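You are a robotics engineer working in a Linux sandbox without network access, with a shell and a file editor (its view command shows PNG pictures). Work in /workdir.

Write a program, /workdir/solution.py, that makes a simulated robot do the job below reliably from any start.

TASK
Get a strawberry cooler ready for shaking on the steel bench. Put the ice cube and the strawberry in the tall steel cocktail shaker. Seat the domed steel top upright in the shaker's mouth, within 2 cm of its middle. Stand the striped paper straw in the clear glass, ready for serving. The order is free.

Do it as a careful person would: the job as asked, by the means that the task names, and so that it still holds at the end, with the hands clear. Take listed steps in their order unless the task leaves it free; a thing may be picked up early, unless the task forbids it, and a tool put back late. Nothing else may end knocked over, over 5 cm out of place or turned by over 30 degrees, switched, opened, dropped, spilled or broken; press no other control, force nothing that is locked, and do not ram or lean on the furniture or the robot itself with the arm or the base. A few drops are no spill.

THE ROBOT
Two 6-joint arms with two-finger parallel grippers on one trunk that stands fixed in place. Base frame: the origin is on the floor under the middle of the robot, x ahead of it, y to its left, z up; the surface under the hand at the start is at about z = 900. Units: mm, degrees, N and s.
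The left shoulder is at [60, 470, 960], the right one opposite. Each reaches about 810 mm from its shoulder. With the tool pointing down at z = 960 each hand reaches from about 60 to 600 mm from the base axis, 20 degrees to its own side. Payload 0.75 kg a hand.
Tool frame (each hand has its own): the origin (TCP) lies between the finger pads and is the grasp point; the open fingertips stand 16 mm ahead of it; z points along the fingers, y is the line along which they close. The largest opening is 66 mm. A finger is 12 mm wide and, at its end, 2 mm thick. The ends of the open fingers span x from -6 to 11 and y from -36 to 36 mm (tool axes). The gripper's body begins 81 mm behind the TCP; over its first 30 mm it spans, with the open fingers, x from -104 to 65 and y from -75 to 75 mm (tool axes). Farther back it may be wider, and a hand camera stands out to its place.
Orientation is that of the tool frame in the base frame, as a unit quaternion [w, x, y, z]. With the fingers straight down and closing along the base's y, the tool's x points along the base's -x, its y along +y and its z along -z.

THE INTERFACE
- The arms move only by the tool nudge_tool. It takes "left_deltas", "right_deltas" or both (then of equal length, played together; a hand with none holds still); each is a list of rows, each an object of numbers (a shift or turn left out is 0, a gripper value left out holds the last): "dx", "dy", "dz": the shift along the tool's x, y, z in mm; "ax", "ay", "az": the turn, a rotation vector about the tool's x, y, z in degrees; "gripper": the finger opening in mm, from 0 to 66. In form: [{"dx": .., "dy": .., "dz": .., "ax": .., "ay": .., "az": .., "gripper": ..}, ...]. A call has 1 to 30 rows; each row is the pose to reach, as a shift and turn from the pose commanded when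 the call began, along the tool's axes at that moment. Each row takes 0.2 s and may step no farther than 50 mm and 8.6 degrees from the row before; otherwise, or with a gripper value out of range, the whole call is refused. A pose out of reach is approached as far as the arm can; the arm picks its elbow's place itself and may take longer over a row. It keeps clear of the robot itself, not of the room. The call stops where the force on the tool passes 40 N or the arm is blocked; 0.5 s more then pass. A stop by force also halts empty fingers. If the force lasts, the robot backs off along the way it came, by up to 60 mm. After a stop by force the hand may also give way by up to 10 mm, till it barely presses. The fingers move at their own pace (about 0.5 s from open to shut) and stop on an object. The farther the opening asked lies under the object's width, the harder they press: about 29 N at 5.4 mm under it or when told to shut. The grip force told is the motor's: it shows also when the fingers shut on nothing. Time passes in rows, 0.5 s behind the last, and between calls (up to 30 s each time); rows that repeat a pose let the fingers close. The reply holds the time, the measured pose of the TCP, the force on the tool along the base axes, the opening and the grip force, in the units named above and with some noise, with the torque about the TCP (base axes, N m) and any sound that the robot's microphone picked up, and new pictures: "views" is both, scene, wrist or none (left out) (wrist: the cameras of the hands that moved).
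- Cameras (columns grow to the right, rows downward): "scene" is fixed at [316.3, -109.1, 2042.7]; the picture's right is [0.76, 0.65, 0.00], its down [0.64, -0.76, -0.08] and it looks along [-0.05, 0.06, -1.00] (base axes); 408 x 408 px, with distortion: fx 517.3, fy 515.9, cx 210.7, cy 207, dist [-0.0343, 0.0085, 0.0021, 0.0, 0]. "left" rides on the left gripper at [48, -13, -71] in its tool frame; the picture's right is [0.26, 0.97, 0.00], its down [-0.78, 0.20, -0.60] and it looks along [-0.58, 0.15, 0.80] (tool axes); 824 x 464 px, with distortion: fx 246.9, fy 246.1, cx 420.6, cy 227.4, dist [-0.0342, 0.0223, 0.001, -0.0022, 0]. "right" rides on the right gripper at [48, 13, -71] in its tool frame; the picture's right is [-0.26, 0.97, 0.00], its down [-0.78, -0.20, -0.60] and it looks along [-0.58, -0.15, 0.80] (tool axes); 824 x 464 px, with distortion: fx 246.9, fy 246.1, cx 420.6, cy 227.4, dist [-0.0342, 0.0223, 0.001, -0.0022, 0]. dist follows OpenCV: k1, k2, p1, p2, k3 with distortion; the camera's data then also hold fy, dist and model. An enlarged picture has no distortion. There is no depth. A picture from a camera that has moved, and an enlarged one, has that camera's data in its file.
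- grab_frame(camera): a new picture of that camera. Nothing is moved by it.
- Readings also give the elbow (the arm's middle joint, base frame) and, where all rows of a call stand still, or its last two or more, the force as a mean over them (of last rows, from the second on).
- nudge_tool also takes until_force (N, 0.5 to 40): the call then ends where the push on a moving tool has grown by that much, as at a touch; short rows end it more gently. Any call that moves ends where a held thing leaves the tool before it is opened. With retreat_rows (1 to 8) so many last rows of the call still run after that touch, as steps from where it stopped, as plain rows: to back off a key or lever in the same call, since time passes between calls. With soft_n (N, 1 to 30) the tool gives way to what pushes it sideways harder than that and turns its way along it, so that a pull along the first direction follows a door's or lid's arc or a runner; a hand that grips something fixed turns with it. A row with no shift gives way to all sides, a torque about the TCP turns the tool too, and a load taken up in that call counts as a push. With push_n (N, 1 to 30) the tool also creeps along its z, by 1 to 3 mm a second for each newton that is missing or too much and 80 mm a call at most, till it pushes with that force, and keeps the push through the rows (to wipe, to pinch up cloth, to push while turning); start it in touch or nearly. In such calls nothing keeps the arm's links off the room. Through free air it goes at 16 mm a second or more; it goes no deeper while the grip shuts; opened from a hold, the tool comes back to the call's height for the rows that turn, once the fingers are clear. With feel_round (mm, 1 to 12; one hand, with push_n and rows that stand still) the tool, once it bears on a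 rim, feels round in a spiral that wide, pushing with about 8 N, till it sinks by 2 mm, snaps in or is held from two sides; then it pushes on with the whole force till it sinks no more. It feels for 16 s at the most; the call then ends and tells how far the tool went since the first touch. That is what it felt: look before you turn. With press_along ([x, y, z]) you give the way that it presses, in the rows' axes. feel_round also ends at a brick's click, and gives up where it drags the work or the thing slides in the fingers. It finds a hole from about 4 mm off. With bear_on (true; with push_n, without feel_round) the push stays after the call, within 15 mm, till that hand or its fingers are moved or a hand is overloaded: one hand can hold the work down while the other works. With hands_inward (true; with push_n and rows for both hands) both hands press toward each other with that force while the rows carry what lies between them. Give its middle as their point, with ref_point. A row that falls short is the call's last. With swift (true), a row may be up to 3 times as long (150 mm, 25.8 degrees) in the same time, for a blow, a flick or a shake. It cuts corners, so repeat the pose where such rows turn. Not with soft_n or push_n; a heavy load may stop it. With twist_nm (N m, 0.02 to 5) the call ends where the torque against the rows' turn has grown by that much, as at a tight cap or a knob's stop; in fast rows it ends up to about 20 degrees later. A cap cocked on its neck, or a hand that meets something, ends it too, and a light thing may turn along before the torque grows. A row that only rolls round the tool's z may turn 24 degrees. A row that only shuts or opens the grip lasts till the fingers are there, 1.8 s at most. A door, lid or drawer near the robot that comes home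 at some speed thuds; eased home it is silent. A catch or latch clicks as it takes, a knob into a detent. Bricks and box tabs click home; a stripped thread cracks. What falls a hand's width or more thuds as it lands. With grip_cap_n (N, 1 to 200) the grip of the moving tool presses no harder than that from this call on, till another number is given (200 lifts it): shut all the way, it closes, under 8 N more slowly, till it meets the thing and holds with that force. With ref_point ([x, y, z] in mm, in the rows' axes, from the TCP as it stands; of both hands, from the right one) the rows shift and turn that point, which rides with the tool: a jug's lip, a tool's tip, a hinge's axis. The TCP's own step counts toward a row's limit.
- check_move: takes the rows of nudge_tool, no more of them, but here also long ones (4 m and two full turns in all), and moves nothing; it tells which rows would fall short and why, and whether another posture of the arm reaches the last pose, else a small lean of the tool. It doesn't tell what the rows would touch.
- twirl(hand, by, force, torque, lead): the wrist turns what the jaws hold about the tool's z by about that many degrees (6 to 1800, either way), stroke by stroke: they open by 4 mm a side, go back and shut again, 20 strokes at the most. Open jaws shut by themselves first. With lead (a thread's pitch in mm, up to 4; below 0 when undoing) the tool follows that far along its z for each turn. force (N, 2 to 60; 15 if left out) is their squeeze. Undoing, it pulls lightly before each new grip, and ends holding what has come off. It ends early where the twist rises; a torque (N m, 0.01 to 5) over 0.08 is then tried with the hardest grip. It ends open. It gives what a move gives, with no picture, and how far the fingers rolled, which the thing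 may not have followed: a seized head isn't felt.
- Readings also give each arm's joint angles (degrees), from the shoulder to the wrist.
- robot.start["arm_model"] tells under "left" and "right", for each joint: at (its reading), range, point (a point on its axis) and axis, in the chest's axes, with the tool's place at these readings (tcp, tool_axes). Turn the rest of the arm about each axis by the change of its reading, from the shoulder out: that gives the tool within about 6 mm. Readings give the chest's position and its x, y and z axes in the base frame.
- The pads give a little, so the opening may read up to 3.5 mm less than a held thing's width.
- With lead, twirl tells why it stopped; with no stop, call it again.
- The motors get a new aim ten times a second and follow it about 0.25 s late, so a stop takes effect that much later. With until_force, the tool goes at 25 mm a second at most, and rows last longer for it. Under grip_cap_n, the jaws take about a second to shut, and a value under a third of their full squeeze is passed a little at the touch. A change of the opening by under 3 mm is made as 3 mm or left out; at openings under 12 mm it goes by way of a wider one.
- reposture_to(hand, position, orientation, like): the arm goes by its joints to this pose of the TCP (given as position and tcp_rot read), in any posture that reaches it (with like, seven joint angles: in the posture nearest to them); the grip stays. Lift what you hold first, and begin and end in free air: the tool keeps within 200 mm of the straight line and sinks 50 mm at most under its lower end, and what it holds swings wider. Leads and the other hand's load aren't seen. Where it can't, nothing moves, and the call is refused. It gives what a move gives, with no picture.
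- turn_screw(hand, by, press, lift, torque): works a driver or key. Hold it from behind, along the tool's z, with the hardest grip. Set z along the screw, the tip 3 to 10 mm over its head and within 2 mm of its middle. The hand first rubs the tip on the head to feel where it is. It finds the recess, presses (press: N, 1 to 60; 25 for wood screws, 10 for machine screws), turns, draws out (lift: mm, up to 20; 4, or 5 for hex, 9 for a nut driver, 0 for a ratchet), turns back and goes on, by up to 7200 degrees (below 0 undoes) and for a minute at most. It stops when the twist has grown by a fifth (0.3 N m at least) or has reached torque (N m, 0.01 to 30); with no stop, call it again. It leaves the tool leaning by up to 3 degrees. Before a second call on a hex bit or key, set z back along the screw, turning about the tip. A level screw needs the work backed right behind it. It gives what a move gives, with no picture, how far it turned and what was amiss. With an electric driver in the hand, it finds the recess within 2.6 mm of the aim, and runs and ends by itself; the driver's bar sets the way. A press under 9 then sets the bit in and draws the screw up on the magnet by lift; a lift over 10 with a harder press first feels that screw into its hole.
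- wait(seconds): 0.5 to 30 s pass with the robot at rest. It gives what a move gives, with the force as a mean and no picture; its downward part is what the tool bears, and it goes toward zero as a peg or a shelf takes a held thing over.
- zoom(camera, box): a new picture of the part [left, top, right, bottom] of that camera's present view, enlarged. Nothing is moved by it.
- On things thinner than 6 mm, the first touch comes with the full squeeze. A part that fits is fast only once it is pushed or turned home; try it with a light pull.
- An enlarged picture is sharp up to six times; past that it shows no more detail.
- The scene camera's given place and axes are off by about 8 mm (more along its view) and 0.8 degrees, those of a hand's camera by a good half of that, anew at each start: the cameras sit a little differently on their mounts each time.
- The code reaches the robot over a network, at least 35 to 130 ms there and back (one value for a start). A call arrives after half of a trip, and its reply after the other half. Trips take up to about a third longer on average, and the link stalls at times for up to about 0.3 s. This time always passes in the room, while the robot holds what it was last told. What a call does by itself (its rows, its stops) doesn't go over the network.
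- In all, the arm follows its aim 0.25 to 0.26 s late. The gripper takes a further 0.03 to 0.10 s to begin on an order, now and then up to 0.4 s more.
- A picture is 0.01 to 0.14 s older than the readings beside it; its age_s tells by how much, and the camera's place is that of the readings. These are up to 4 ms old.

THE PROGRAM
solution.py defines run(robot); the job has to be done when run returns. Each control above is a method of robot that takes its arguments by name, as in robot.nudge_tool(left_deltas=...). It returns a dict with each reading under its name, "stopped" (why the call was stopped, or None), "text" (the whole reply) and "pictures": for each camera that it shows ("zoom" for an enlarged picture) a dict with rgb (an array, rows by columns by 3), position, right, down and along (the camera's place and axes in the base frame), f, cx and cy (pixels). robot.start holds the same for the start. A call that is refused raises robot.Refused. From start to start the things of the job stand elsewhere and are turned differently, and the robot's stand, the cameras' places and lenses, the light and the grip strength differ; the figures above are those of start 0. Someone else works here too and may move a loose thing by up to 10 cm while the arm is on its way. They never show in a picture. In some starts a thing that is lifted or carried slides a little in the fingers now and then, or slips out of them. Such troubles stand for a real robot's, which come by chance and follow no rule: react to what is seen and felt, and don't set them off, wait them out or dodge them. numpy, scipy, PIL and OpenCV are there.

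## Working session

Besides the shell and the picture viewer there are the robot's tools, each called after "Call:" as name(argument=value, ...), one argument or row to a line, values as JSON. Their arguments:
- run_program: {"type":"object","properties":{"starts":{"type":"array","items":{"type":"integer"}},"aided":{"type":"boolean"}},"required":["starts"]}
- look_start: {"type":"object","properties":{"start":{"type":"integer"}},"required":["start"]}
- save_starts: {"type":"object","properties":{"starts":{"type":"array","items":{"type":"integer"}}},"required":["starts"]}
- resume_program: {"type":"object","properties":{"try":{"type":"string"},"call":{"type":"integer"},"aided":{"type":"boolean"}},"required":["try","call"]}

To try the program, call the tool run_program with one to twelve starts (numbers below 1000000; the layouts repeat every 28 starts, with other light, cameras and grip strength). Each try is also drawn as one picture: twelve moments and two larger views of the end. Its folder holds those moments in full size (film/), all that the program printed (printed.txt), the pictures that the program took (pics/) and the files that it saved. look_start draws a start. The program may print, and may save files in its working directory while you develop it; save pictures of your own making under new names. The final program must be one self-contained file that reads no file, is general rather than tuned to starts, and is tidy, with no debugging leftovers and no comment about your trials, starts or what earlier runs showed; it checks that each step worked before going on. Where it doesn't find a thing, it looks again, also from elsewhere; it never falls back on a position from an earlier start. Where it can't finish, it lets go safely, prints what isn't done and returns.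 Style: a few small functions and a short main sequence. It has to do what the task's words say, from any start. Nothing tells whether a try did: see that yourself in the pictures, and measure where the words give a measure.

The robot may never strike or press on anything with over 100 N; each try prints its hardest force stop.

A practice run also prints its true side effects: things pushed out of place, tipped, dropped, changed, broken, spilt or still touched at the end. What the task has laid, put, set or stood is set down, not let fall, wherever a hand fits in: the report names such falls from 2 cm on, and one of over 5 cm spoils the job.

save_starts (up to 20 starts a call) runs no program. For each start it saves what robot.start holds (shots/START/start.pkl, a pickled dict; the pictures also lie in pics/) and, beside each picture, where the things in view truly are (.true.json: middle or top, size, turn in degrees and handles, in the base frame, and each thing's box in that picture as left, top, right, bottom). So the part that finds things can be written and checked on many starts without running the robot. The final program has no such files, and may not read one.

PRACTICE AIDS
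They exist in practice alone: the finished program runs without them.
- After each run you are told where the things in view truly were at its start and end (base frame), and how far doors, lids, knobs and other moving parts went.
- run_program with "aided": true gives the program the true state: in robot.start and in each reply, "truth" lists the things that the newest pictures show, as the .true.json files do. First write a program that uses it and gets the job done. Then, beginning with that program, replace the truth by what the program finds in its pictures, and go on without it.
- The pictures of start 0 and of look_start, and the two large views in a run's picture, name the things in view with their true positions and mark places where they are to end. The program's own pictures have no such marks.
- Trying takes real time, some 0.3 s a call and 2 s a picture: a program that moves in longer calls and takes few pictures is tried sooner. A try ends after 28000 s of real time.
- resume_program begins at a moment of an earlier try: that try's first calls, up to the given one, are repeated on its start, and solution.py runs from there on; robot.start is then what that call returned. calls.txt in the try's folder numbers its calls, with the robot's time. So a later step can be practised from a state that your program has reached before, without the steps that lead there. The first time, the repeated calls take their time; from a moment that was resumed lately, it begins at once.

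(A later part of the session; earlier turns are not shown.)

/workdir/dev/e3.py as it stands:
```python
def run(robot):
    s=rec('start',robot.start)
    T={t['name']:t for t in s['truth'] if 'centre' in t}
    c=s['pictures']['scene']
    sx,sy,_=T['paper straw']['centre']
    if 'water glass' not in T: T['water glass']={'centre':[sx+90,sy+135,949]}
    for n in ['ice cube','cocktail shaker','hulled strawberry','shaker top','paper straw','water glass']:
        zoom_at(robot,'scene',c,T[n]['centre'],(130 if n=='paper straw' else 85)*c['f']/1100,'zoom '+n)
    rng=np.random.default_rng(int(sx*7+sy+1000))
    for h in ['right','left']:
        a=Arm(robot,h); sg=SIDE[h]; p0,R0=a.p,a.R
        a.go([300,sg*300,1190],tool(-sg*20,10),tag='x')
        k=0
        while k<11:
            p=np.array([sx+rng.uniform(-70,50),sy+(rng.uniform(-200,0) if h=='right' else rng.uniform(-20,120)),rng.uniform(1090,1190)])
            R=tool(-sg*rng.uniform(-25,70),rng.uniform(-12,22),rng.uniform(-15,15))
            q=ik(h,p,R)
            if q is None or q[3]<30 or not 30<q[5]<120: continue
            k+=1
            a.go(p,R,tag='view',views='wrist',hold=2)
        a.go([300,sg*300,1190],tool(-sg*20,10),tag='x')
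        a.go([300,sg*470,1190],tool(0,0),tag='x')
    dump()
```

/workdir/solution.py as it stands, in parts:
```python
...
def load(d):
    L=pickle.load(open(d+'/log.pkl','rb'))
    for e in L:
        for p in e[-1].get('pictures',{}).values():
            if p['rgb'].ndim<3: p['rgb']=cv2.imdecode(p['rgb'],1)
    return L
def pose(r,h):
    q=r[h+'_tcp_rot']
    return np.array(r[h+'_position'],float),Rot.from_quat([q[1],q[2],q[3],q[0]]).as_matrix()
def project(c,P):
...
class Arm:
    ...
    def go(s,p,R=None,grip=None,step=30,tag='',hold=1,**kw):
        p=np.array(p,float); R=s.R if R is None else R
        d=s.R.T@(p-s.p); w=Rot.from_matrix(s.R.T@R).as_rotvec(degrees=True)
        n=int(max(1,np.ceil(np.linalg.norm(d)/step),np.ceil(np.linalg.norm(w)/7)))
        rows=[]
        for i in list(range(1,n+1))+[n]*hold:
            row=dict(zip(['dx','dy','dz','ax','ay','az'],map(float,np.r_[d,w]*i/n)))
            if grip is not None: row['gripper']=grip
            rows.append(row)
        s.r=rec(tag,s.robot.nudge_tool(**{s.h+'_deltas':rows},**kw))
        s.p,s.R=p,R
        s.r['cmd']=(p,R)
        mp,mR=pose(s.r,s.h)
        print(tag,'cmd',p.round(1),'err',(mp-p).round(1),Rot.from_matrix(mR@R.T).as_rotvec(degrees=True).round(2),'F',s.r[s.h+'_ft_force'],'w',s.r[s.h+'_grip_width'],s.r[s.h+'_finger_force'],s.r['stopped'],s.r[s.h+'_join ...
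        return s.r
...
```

```bash
cd /workdir
mkdir -p src && cat > src/a_geometry.py <<'E'
"""Gets a strawberry cooler ready for shaking.

Both hands first look over the bench. That finds the things and calibrates the arms and cameras.
Then the ice and the strawberry go into the shaker, its top is seated and the straw is stood in
the glass. Poses are 4 x 4 matrices in the base frame; units are mm, degrees and N.
"""
from itertools import product

import cv2
import numpy as np
from numpy.linalg import inv, norm
from scipy.optimize import least_squares
from scipy.spatial.transform import Rotation

BENCH = 900.0
UP = np.array([0.0, 0.0, 1.0])
SIDES = {'left': 1, 'right': -1}

# Round things as (height, radius) along their axis, and the sharp circles that show on them.
PROFILES = {
    'straw': [(-100, 0), (-100, 4), (100, 4), (100, 0)],
    'strawberry': [(0, 0), (0, 8), (3, 12.5), (8, 15.3), (13, 15.3), (20, 12.3), (27, 7.5),
                   (32, 2.5), (32, 0)],
    'shaker': [(0, 0), (0, 30), (142, 42), (142, 0)],
    'top': [(0, 0), (0, 39), (10, 40), (10, 42.5), (15, 42.5), (26, 39), (38, 33), (53, 21),
            (60, 21), (60, 23), (88, 22), (93, 18), (93, 0)],
    'glass': [(0, 0), (0, 30), (98, 37.5), (98, 0)],
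}
CIRCLES = {
    'straw': [(band + edge, 4) for band in range(-84, 85, 24) for edge in (-5, 5)],
    'strawberry': [],
    'shaker': [(142, 41.5)],
    'top': [(10, 42.5), (60, 23)],
    'glass': [(98, 36.7)],
}
ICE_HALF, ICE_ROUNDING = 12.0, 3.0
# Edges of one finger as its own camera sees them, in the tool frame with the jaws shut.
FINGER_EDGES = np.array([[(11, 0.4, 16), (18.3, 20.2, -25)], [(0.3, 0.1, 16), (-21.6, 6.1, -45)],
                         [(11, 0.2, 16), (0.3, 0.1, 16)]])
FINGER_HULL = np.array([(-1, 0, 16), (11, 0, 16), (-23, 22, -37), (18, 20, -25), (23, 6, -40),
                        (-28, 7, -53), (28, 7, -53), (-28, 28, -53), (28, 28, -53)])


class Trouble(Exception):
    """A step did not go as planned."""


# ---------------------------------------------------------------- geometry

def shift(offset):
    pose = np.tile(np.eye(4), np.shape(offset)[:-1] + (1, 1))
    pose[..., :3, 3] = offset
    return pose


def turn(vector):
    pose = np.tile(np.eye(4), np.shape(vector)[:-1] + (1, 1))
    pose[..., :3, :3] = Rotation.from_rotvec(vector, degrees=True).as_matrix()
    return pose


def step_to_pose(step):
    return shift(step[:3]) @ turn(step[3:])


def pose_to_step(pose):
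    return np.r_[pose[:3, 3], Rotation.from_matrix(pose[:3, :3]).as_rotvec(degrees=True)]


def place(pose):
    return pose[:3, 3]


def apply(pose, points):
    return np.asarray(points) @ pose[:3, :3].T + place(pose)


def unit(vectors):
    return vectors / (norm(vectors, axis=-1, keepdims=True) + 1e-9)


def heading(vector):
    return np.degrees(np.arctan2(vector[1], vector[0]))


def grid(*spans):
    """All combinations of the values from -half to half, for each (half, step)."""
    axes = [np.arange(-half, half + step / 2, step) for half, step in spans]
    return np.stack(np.meshgrid(*axes, indexing='ij'), -1).reshape(-1, len(spans))


def tool_at(point, towards, lean, roll=0.0):
    """The tool at a point, its fingers leaning from straight down towards a heading."""
    return shift(point) @ turn(UP * towards) @ turn([0, 180 - lean, 0]) @ turn(UP * roll)


def shoulder(side):
    return np.array([60.0, 470.0 * SIDES[side], 960.0])


def links(side, joints):
    """Poses of the elbow and the tool at these six joint angles."""
    spin = -SIDES[side] * UP
    base, upper, fore, roll, pitch, twist = turn(np.array([spin, (0, 1, 0), (0, 1, 0), spin, (0, 1, 0), spin])
                                                 * np.asarray(joints)[:, None])
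    elbow = shift(shoulder(side)) @ base @ upper @ shift([60, 0, 300]) @ fore
    return elbow, elbow @ shift(UP * 300) @ roll @ pitch @ twist @ shift(UP * 199.8)


def joints_for(side, tool):
    """The joint angles that give a tool pose, or None where it is out of reach."""
    wrist = apply(tool, UP * -199.8) - shoulder(side)
    out, span, upper = norm(wrist[:2]), norm(wrist), np.hypot(60, 300)
    if not 50 < span < upper + 300:
        return None
    rise = np.arctan2(out, wrist[2]) - np.arccos((upper ** 2 + span ** 2 - 300 ** 2) / (2 * upper * span))
    fore = np.degrees(np.arctan2(out - upper * np.sin(rise), wrist[2] - upper * np.cos(rise)))
    rise = np.degrees(rise - np.arctan2(60, 300))
    hand = (turn(UP * heading(wrist)) @ turn([0, fore, 0])).T @ tool
    spin = -SIDES[side]
    return np.array([spin * heading(wrist), rise, fore - rise, spin * heading(hand[:, 2]),
                     np.degrees(np.arccos(np.clip(hand[2, 2], -1, 1))), spin * heading(hand[2] * [-1, 1, 0, 0])])
E
cat > src/b_vision.py <<'E'


# ---------------------------------------------------------------- outlines

def round_lines(name, eye):
    """The silhouette and the sharp circles of a round thing, as rows of points."""
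    z, r = np.transpose(PROFILES[name])
    dz, dr = np.diff(z), np.diff(r)
    graze = np.arccos(np.clip((r[1:] * dz + dr * (eye[2] - z[1:])) / (norm(eye[:2]) * dz + 1e-9), -1, 1))
    knots = np.column_stack([z.repeat(2)[1:-1], r.repeat(2)[1:-1], graze.repeat(2)])
    pieces = [(a, b) for a, b in zip(knots, knots[1:]) if np.sin((a[2] + b[2]) / 2) > 1e-6]
    pieces = np.array(pieces + [((*circle, 0), (*circle, np.pi)) for circle in CIRCLES[name]])
    pieces = np.concatenate([pieces, pieces * [1, 1, -1]])
    z, r, angle = np.linspace(pieces[:, 0], pieces[:, 1], 25).T
    angle += np.radians(heading(eye))
    return np.stack([r * np.cos(angle), r * np.sin(angle), z], -1)


def cube_lines(eye):
    """The silhouette of the ice cube, whose edges are rounded."""
    core, lines = ICE_HALF - ICE_ROUNDING, []
    for axis, first, second in product(range(3), (-1, 1), (-1, 1)):
        along, a, b = np.roll(np.eye(3), axis, 0) * [[1], [first], [second]]
        view = eye - (core + ICE_ROUNDING / 2) * (a + b)
        if (view @ a) * (view @ b) < 0:
            middle = core * (a + b) + ICE_ROUNDING * unit(a * abs(view @ b) + b * abs(view @ a))
            lines.append(np.linspace(middle - core * along, middle + core * along, 25))
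    return np.array(lines)


def outline(shot, name, seen, count=72):
    """Evenly spread visible edge points of a thing at a pose in the camera's frame, with their normals."""
    eye = place(inv(seen))
    if name == 'fingers':
        edges = FINGER_EDGES + [0, shot.opening / 2, 0]
        edges = np.concatenate([edges, edges * [1, -1, 1]])
        lines = np.linspace(edges[:, 0], edges[:, 1], 25, axis=1)
    else:
        lines = cube_lines(eye) if name == 'ice' else round_lines(name, eye)
    points, steps = lines[:, :-1].reshape(-1, 3), np.diff(lines, axis=1).reshape(-1, 3)
    points = points + steps / 2
    rays = unit(eye - points)
    lengths = norm(np.cross(steps, rays), axis=1)
    if name in PROFILES:
        probes = points + np.geomspace(1.5, 100, 9)[:, None, None] * rays
        radii = np.interp(probes[..., 2], *np.transpose(PROFILES[name]))
        lengths *= (norm(probes[..., :2], axis=-1) > radii - 0.3).all(0)
    chosen = np.searchsorted(lengths.cumsum(), (np.arange(count) + 0.5) / count * lengths.sum())
    points, steps = points[chosen], steps[chosen]
    along = unit(shot.project(seen, points + steps / 2) - shot.project(seen, points))
    return points, along[:, ::-1] * [1, -1]


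# ---------------------------------------------------------------- pictures

class Shot:
    """A picture without its distortion, its edges and colours, and the camera that took it."""

    def __init__(self, picture, source, joints=None, opening=None):
        self.source, self.joints, self.opening = source, joints, opening
        self.mount = shift(picture['position'])
        self.mount[:3, :3] = Rotation.from_matrix(np.transpose([picture[k] for k in ('right', 'down', 'along')])).as_matrix()
        self.lens = np.array([[picture['f'], 0, picture['cx']],
                              [0, picture.get('fy', picture['f']), picture['cy']], [0, 0, 1]])
        rgb = np.dstack([picture['rgb'], np.ones(picture['rgb'].shape[:2])]).astype(np.float32)
        rgb = cv2.undistort(rgb, self.lens, np.array(picture.get('dist', np.zeros(5)), float))
        self.clear = cv2.erode(np.float32(rgb[..., 3] > 0.99), np.ones((7, 7)))
        if source in SIDES:
            self.mount = inv(links(source, joints)[1]) @ self.mount
        colour = cv2.GaussianBlur(np.log(rgb[..., :3] + 25), (0, 0), 0.9)
        self.light = colour.mean(2)
        self.red = np.clip((colour @ np.float32([1, -1.6, 0.6]) - 0.3) / 0.4, 0, 1)
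        gx, gy = cv2.Sobel(colour, -1, 1, 0) / 8, cv2.Sobel(colour, -1, 0, 1) / 8
        self.edges = np.dstack([(gx * gx - gy * gy).mean(2), (2 * gx * gy).mean(2), (gx * gx + gy * gy).mean(2)])
        self.grain = max(6 * np.percentile(self.edges[..., 2][self.clear > 0], 25), 0.006 ** 2)
        self.blurred = {}

    def camera(self, errors):
        """The camera's pose, given its mounting error and the offsets of its arm's joints."""
        error = errors[self.source]
        carrier = links(self.source, self.joints + error[6:])[1] if self.source in SIDES else np.eye(4)
        return carrier @ self.mount @ step_to_pose(error[:6])

    def project(self, seen, points):
        """Pixels of points for one pose, or for many poses, in the camera's frame."""
        rays = np.tensordot(np.float32(self.lens @ seen[..., :3, :]) if seen.ndim > 2 else self.lens @ seen[:3],
                            np.float32(np.c_[points, np.ones(len(points))].T), 1)
        return np.moveaxis(rays[..., :2, :] / np.maximum(rays[..., 2:, :], 1), -2, -1)

    def hide(self, seen, points):
        """Marks what lies behind a convex body as not seen."""
        hull = cv2.convexHull(np.int32(self.project(seen, points).clip(-5000, 5000)))
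        cv2.fillConvexPoly(self.clear, hull, 0)
        cv2.polylines(self.clear, [hull], True, 0, 7)

    def edge_field(self, blur):
        """Edge directions as doubled angles, with strong and faint edges counting nearly alike."""
        if blur not in self.blurred:
            field = self.edges[..., :2] / (self.edges[..., 2:] + 2 * self.grain)
            self.blurred[blur] = cv2.GaussianBlur(field, (0, 0), blur) * np.hypot(1, blur / 2).item()
        return self.blurred[blur]


def sample(image, pixels, how=cv2.INTER_LINEAR):
    return cv2.remap(image, np.float32(pixels[..., 0]), np.float32(pixels[..., 1]), how)


def doubled(normals):
    return np.c_[normals[:, 0] ** 2 - normals[:, 1] ** 2, 2 * normals.prod(1)]


def likeness(shot, name, seen):
    """How much the picture looks like the thing at each of many neighbouring poses."""
    middle = seen[len(seen) // 2]
    if middle[2, 3] < 30:
        return np.zeros(len(seen))
    if name == 'straw':
        pixels = shot.project(seen, np.outer(np.arange(-96, 97, 12), UP))
        stripes = np.diff(sample(shot.light, pixels)) * np.tile(np.float32([-2.5, 2.5]), 8)
        return (stripes.clip(-1, 1) * sample(shot.clear, pixels)[:, 1:]).mean(1)
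    points, normals = outline(shot, name, middle, 48)
    pixels = shot.project(seen, points)
    if name == 'strawberry':
        centre = pixels.mean(1, keepdims=True)
        votes = sample(shot.red, centre + 0.7 * (pixels - centre)) - sample(shot.red, centre + 1.3 * (pixels - centre))
    else:
        blur = int(np.clip(1.3 * shot.lens[0, 0] / middle[2, 3], 1, 5))
        votes = np.einsum('nkc,kc->nk', sample(shot.edge_field(blur), pixels), np.float32(doubled(normals)))
    return (votes * sample(shot.clear, pixels)).mean(1)


class Match:
    """The edges of a picture that lie within some millimetres of a thing's outline."""

    def __init__(self, shot, name, seen, reach):
        points, normals = outline(shot, name, seen)
        pixels = shot.project(seen, points)
        self.scale = np.clip(shot.lens[0, 0] / max(apply(seen, points)[:, 2].mean(), 1), 1, 6)
        reach = max(reach * self.scale, 1)
        offsets = np.arange(-np.ceil(reach) - 1, np.ceil(reach) + 2)
        edges = sample(shot.edges, pixels[:, None] + offsets[:, None] * normals[:, None], cv2.INTER_CUBIC)
        power = np.einsum('kmc,kc->km', edges[..., :2], doubled(normals)).clip(1e-9)
        before, here, after = power[:, :-2], power[:, 1:-1], power[:, 2:]
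        peaks = offsets[1:-1] + (after - before) / (4 * here - 2 * before - 2 * after + 1e-12)
        good = (here >= np.maximum(before, after)) & (here > shot.grain) & (here > 0.7 * edges[:, 1:-1, 2])
        merit = good * (np.abs(peaks) <= reach) * here ** 0.2 / (1 + (peaks / reach) ** 2)
        visible = sample(shot.clear, pixels[None])[0] > 0.9
        found = visible & merit.any(1)
        self.shot, self.points, self.normals = shot, points[found], normals[found]
        self.pixels = (pixels + np.take_along_axis(peaks, merit.argmax(1)[:, None], 1) * normals)[found]
        self.visible, self.found = visible.mean(), found.mean()

    def misfit(self, seen):
        gaps = ((self.shot.project(seen, self.points) - self.pixels) * self.normals).sum(1)
        return gaps / self.scale ** 0.5


def support(matches):
    """The share of the visible outline that lies on edges."""
    return sum(m.found for m in matches) / max(sum(m.visible for m in matches), 0.5)


def solve(matches, poses, spread, start):
    """The parameters whose poses fit the matches best, with outliers counting little."""
    def misfit(x):
        gaps = np.concatenate([m.misfit(seen) for m, seen in zip(matches, poses(x))])
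        return np.r_[gaps / (1 + gaps ** 2) ** 0.35, x / spread]
    return least_squares(misfit, start, x_scale=spread, method='lm', ftol=1e-3, xtol=1e-3).x


def refine(sights, poses, spread, reaches=(4, 2.5, 1.5, 1), start=None):
    """Fits parameters to edges; poses(parameters) gives a pose for each (shot, name) in sights."""
    x = np.zeros(len(spread)) if start is None else start
    for reach in reaches:
        x = solve([Match(*sight, seen, reach) for sight, seen in zip(sights, poses(x))], poses, np.array(spread), x)
    return x, [Match(*sight, seen, 0.7) for sight, seen in zip(sights, poses(x))]
E
cat > dev/build.py <<'E'
import glob,sys
src=''.join(open(f).read() for f in sorted(glob.glob('/workdir/src/*.py')))
open('/workdir/dev/core.py','w').write(src)
if len(sys.argv)>1: open('/workdir/solution.py','w').write(src+''.join(open('/workdir/dev/'+f).read() for f in sys.argv[1:] if f!='final'))
E
cat > dev/util.py <<'E'
import sys,pickle,json,time,os,glob; sys.path.insert(0,'/workdir/dev')
os.system('python3 /workdir/dev/build.py')
import core
from core import *
np.set_printoptions(suppress=True,linewidth=200,precision=1)
NAMES={'ice cube':'ice','cocktail shaker':'shaker','hulled strawberry':'strawberry','shaker top':'top','paper straw':'straw','water glass':'glass'}
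HALF={'ice':12,'shaker':71,'strawberry':16,'top':46.4,'glass':49}
def truth(lst):
    T={}
    for t in lst:
        n=NAMES.get(t['name'])
        if n=='straw': T[n]=shift(t['centre'])@turn(UP*(t['yaw']+90))@turn([0,90,0])
        elif n and 'centre' in t: T[n]=shift(t['centre']-UP*HALF[n])@turn(UP*t['yaw'])
        elif n: T.setdefault(n,shift(np.r_[t['top'][:2],900]))
    return T
def load(d):
    L=pickle.load(open(d+'/log.pkl','rb'))
    for e in L:
        for p in e[-1].get('pictures',{}).values():
            if p['rgb'].ndim<3: p['rgb']=cv2.imdecode(p['rgb'],1)
    return L
def read(r,h):
    T=shift(r[h+'_position']); T[:3,:3]=Rotation.from_quat(np.roll(r[h+'_tcp_rot'],-1)).as_matrix(); return joints_for(h,T)
def mkshot(r,src,pic=None):
    pic=pic or r['pictures'][src]
    s=Shot(pic,src,read(r,src),r[src+'_grip_width']) if src in SIDES else Shot(pic,src)
    s.rgb=cv2.undistort(pic['rgb'],s.lens,np.array(pic.get('dist',np.zeros(5)),float)); return s
def crop(shot,name,seen,size=240,reach=.7,label='',pad=1.35):
    P,n=outline(shot,name,seen); uv=shot.project(seen,P); c=(uv.min(0)+uv.max(0))/2; k=size/max(np.ptp(uv,axis=0).max()*pad,10)
    A=np.array([[k,0,size/2-k*c[0]],[0,k,size/2-k*c[1]]]); im=cv2.warpAffine(np.ascontiguousarray(shot.rgb[...,::-1]),A,(size,size),flags=cv2.INTER_CUBIC)
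    m=Match(shot,name,seen,reach); ok={tuple(p) for p in m.points}
    for p,u in zip(P,uv): cv2.circle(im,tuple(((u*k+A[:,2])*16).clip(-1e6,1e6).astype(int).tolist()),14,(0,255,0) if tuple(p) in ok else (255,0,255),-1,cv2.LINE_AA,4)
    cv2.putText(im,label+' %.2f/%.2f'%(m.found,m.visible),(2,12),0,.4,(0,255,255)); return im
def sheet(ims,cols,out='/workdir/dev/a.png'):
    ims=list(ims)
    while len(ims)%cols: ims.append(ims[0]*0)
    cv2.imwrite(out,np.vstack([np.hstack(ims[i:i+cols]) for i in range(0,len(ims),cols)]))
E
cat > dev/t1.py <<'E'
from util import *
CAL=pickle.load(open('dev/cal.pkl','rb')); ims=[]
def olderr(s,h,shot):
    x=CAL[s,h]; R=shot.mount[:3,:3]; return np.r_[R.T@x[9:],R.T@x[6:9],x[:6]]
if __name__=='__main__':
  for s,h,k in((0,'right',3),(2,'right',7),(4,'left',6),(9,'right',9)):
    L=load(f'runs/005_start{s}'); T=truth(L[0][1]['truth']); r=[r for t,r in L if t=='view' and h in r['pictures']][k]
    t=time.time(); sh=mkshot(r,h); cam=sh.camera({h:olderr(s,h,sh)}); print(time.time()-t,sh.grain**.5)
    for n in T: ims.append(crop(sh,n,inv(cam)@T[n],label=n))
    t=time.time(); [Match(sh,'top',inv(cam)@T['top'],2) for i in range(10)]; print((time.time()-t)/10)
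  sheet(ims,6)
E
python3 dev/t1.py; cat dev/e3.py
```

```text
0.06821203231811523 0.011531706
0.0007352828979492188
0.055457353591918945 0.016352948
0.0007562875747680664
0.041211843490600586 0.017146604
0.0007625341415405274
0.04030466079711914 0.014529243
0.0007447004318237305
def run(robot):
    s=rec('start',robot.start)
    T={t['name']:t for t in s['truth'] if 'centre' in t}
    c=s['pictures']['scene']
    sx,sy,_=T['paper straw']['centre']
    if 'water glass' not in T: T['water glass']={'centre':[sx+90,sy+135,949]}
    for n in ['ice cube','cocktail shaker','hulled strawberry','shaker top','paper straw','water glass']:
        zoom_at(robot,'scene',c,T[n]['centre'],(130 if n=='paper straw' else 85)*c['f']/1100,'zoom '+n)
    rng=np.random.default_rng(int(sx*7+sy+1000))
    for h in ['right','left']:
        a=Arm(robot,h); sg=SIDE[h]; p0,R0=a.p,a.R
        a.go([300,sg*300,1190],tool(-sg*20,10),tag='x')
        k=0
        while k<11:
            p=np.array([sx+rng.uniform(-70,50),sy+(rng.uniform(-200,0) if h=='right' else rng.uniform(-20,120)),rng.uniform(1090,1190)])
            R=tool(-sg*rng.uniform(-25,70),rng.uniform(-12,22),rng.uniform(-15,15))
            q=ik(h,p,R)
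            if q is None or q[3]<30 or not 30<q[5]<120: continue
            k+=1
            a.go(p,R,tag='view',views='wrist',hold=2)
        a.go([300,sg*300,1190],tool(-sg*20,10),tag='x')
        a.go([300,sg*470,1190],tool(0,0),tag='x')
    dump()
```

View /workdir/dev/a.png

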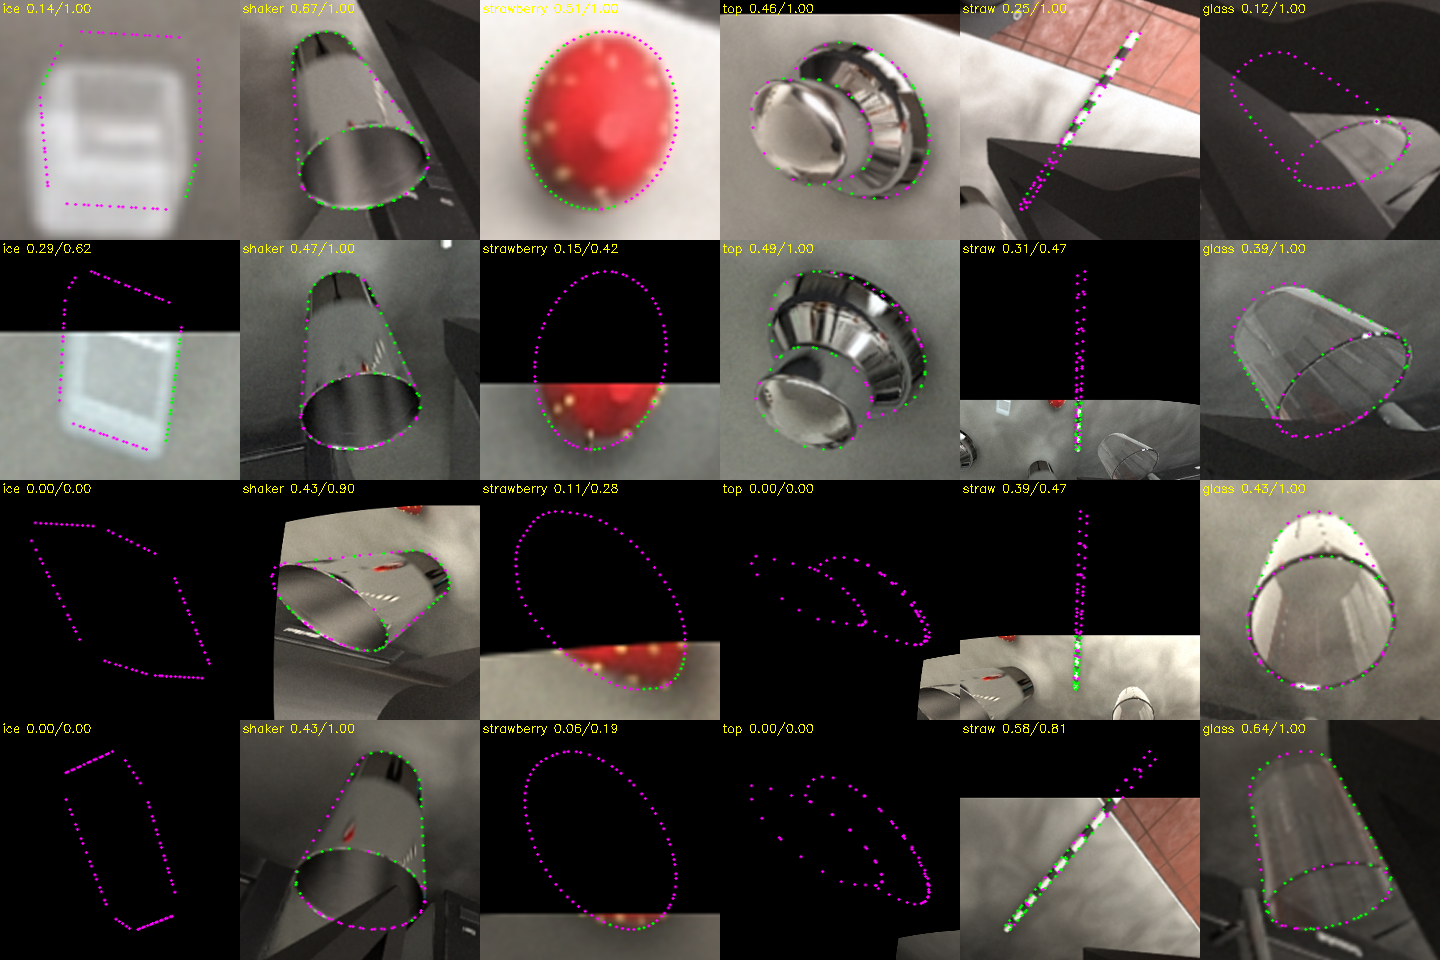

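```bash
cd /workdir && ls && ls dev src runs && cat src/a_geometry.py
```

```text
dev
pics
runs
shots
solution.py
src
start0
dev:
a.png
build.py
cal.pkl
core.py
e1.py
e2.py
e3.py
e4.py
e5.py
e6.py
e7.py
fing.py
fitpose.py
hyst.py
lib0.py
lib1.py
logm.py
mont.py
o1.txt
o2.txt
ov1.py
plan.py
poses0.pkl
poses13.pkl
poses15.pkl
poses2.pkl
poses4.pkl
poses9.pkl
prof.py
regress.py
sheet.py
t.py
t1.py
table.py
tips.py
util.py

runs:
003_start0
004_start0
005_start0
005_start13
005_start15
005_start2
005_start4
005_start9
006_start0
007_start0
008_start0
009_start0
010_start0
011_start0
012_start0
013_start0
014_start0
015_start0
016_start0
017_start0
018_start0
019_start0
020_start0
021_start0
022_start0
023_start0

src:
a_geometry.py
b_vision.py
"""Gets a strawberry cooler ready for shaking.

Both hands first look over the bench. That finds the things and calibrates the arms and cameras.
Then the ice and the strawberry go into the shaker, its top is seated and the straw is stood in
the glass. Poses are 4 x 4 matrices in the base frame; units are mm, degrees and N.
"""
from itertools import product

import cv2
import numpy as np
from numpy.linalg import inv, norm
from scipy.optimize import least_squares
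from scipy.spatial.transform import Rotation

BENCH = 900.0
UP = np.array([0.0, 0.0, 1.0])
SIDES = {'left': 1, 'right': -1}

# Round things as (height, radius) along their axis, and the sharp circles that show on them.
PROFILES = {
    'straw': [(-100, 0), (-100, 4), (100, 4), (100, 0)],
    'strawberry': [(0, 0), (0, 8), (3, 12.5), (8, 15.3), (13, 15.3), (20, 12.3), (27, 7.5),
                   (32, 2.5), (32, 0)],
    'shaker': [(0, 0), (0, 30), (142, 42), (142, 0)],
    'top': [(0, 0), (0, 39), (10, 40), (10, 42.5), (15, 42.5), (26, 39), (38, 33), (53, 21),
            (60, 21), (60, 23), (88, 22), (93, 18), (93, 0)],
    'glass': [(0, 0), (0, 30), (98, 37.5), (98, 0)],
}
CIRCLES = {
    'straw': [(band + edge, 4) for band in range(-84, 85, 24) for edge in (-5, 5)],
    'strawberry': [],
    'shaker': [(142, 41.5)],
    'top': [(10, 42.5), (60, 23)],
    'glass': [(98, 36.7)],
}
ICE_HALF, ICE_ROUNDING = 12.0, 3.0
# Edges of one finger as its own camera sees them, in the tool frame with the jaws shut.
FINGER_EDGES = np.array([[(11, 0.4, 16), (18.3, 20.2, -25)], [(0.3, 0.1, 16), (-21.6, 6.1, -45)],
                         [(11, 0.2, 16), (0.3, 0.1, 16)]])
FINGER_HULL = np.array([(-1, 0, 16), (11, 0, 16), (-23, 22, -37), (18, 20, -25), (23, 6, -40),
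                        (-28, 7, -53), (28, 7, -53), (-28, 28, -53), (28, 28, -53)])


class Trouble(Exception):
    """A step did not go as planned."""


# ---------------------------------------------------------------- geometry

def shift(offset):
    pose = np.tile(np.eye(4), np.shape(offset)[:-1] + (1, 1))
    pose[..., :3, 3] = offset
    return pose


def turn(vector):
    pose = np.tile(np.eye(4), np.shape(vector)[:-1] + (1, 1))
    pose[..., :3, :3] = Rotation.from_rotvec(vector, degrees=True).as_matrix()
    return pose


def step_to_pose(step):
    return shift(step[:3]) @ turn(step[3:])


def pose_to_step(pose):
    return np.r_[pose[:3, 3], Rotation.from_matrix(pose[:3, :3]).as_rotvec(degrees=True)]


def place(pose):
    return pose[:3, 3]


def apply(pose, points):
    return np.asarray(points) @ pose[:3, :3].T + place(pose)


def unit(vectors):
    return vectors / (norm(vectors, axis=-1, keepdims=True) + 1e-9)


def heading(vector):
    return np.degrees(np.arctan2(vector[1], vector[0]))


def grid(*spans):
    """All combinations of the values from -half to half, for each (half, step)."""
    axes = [np.arange(-half, half + step / 2, step) for half, step in spans]
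    return np.stack(np.meshgrid(*axes, indexing='ij'), -1).reshape(-1, len(spans))


def tool_at(point, towards, lean, roll=0.0):
    """The tool at a point, its fingers leaning from straight down towards a heading."""
    return shift(point) @ turn(UP * towards) @ turn([0, 180 - lean, 0]) @ turn(UP * roll)


def shoulder(side):
    return np.array([60.0, 470.0 * SIDES[side], 960.0])


def links(side, joints):
    """Poses of the elbow and the tool at these six joint angles."""
    spin = -SIDES[side] * UP
    base, upper, fore, roll, pitch, twist = turn(np.array([spin, (0, 1, 0), (0, 1, 0), spin, (0, 1, 0), spin])
                                                 * np.asarray(joints)[:, None])
    elbow = shift(shoulder(side)) @ base @ upper @ shift([60, 0, 300]) @ fore
    return elbow, elbow @ shift(UP * 300) @ roll @ pitch @ twist @ shift(UP * 199.8)


def joints_for(side, tool):
    """The joint angles that give a tool pose, or None where it is out of reach."""
    wrist = apply(tool, UP * -199.8) - shoulder(side)
    out, span, upper = norm(wrist[:2]), norm(wrist), np.hypot(60, 300)
    if not 50 < span < upper + 300:
        return None
    rise = np.arctan2(out, wrist[2]) - np.arccos((upper ** 2 + span ** 2 - 300 ** 2) / (2 * upper * span))
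    fore = np.degrees(np.arctan2(out - upper * np.sin(rise), wrist[2] - upper * np.cos(rise)))
    rise = np.degrees(rise - np.arctan2(60, 300))
    hand = (turn(UP * heading(wrist)) @ turn([0, fore, 0])).T @ tool
    spin = -SIDES[side]
    return np.array([spin * heading(wrist), rise, fore - rise, spin * heading(hand[:, 2]),
                     np.degrees(np.arccos(np.clip(hand[2, 2], -1, 1))), spin * heading(hand[2] * [-1, 1, 0, 0])])
```

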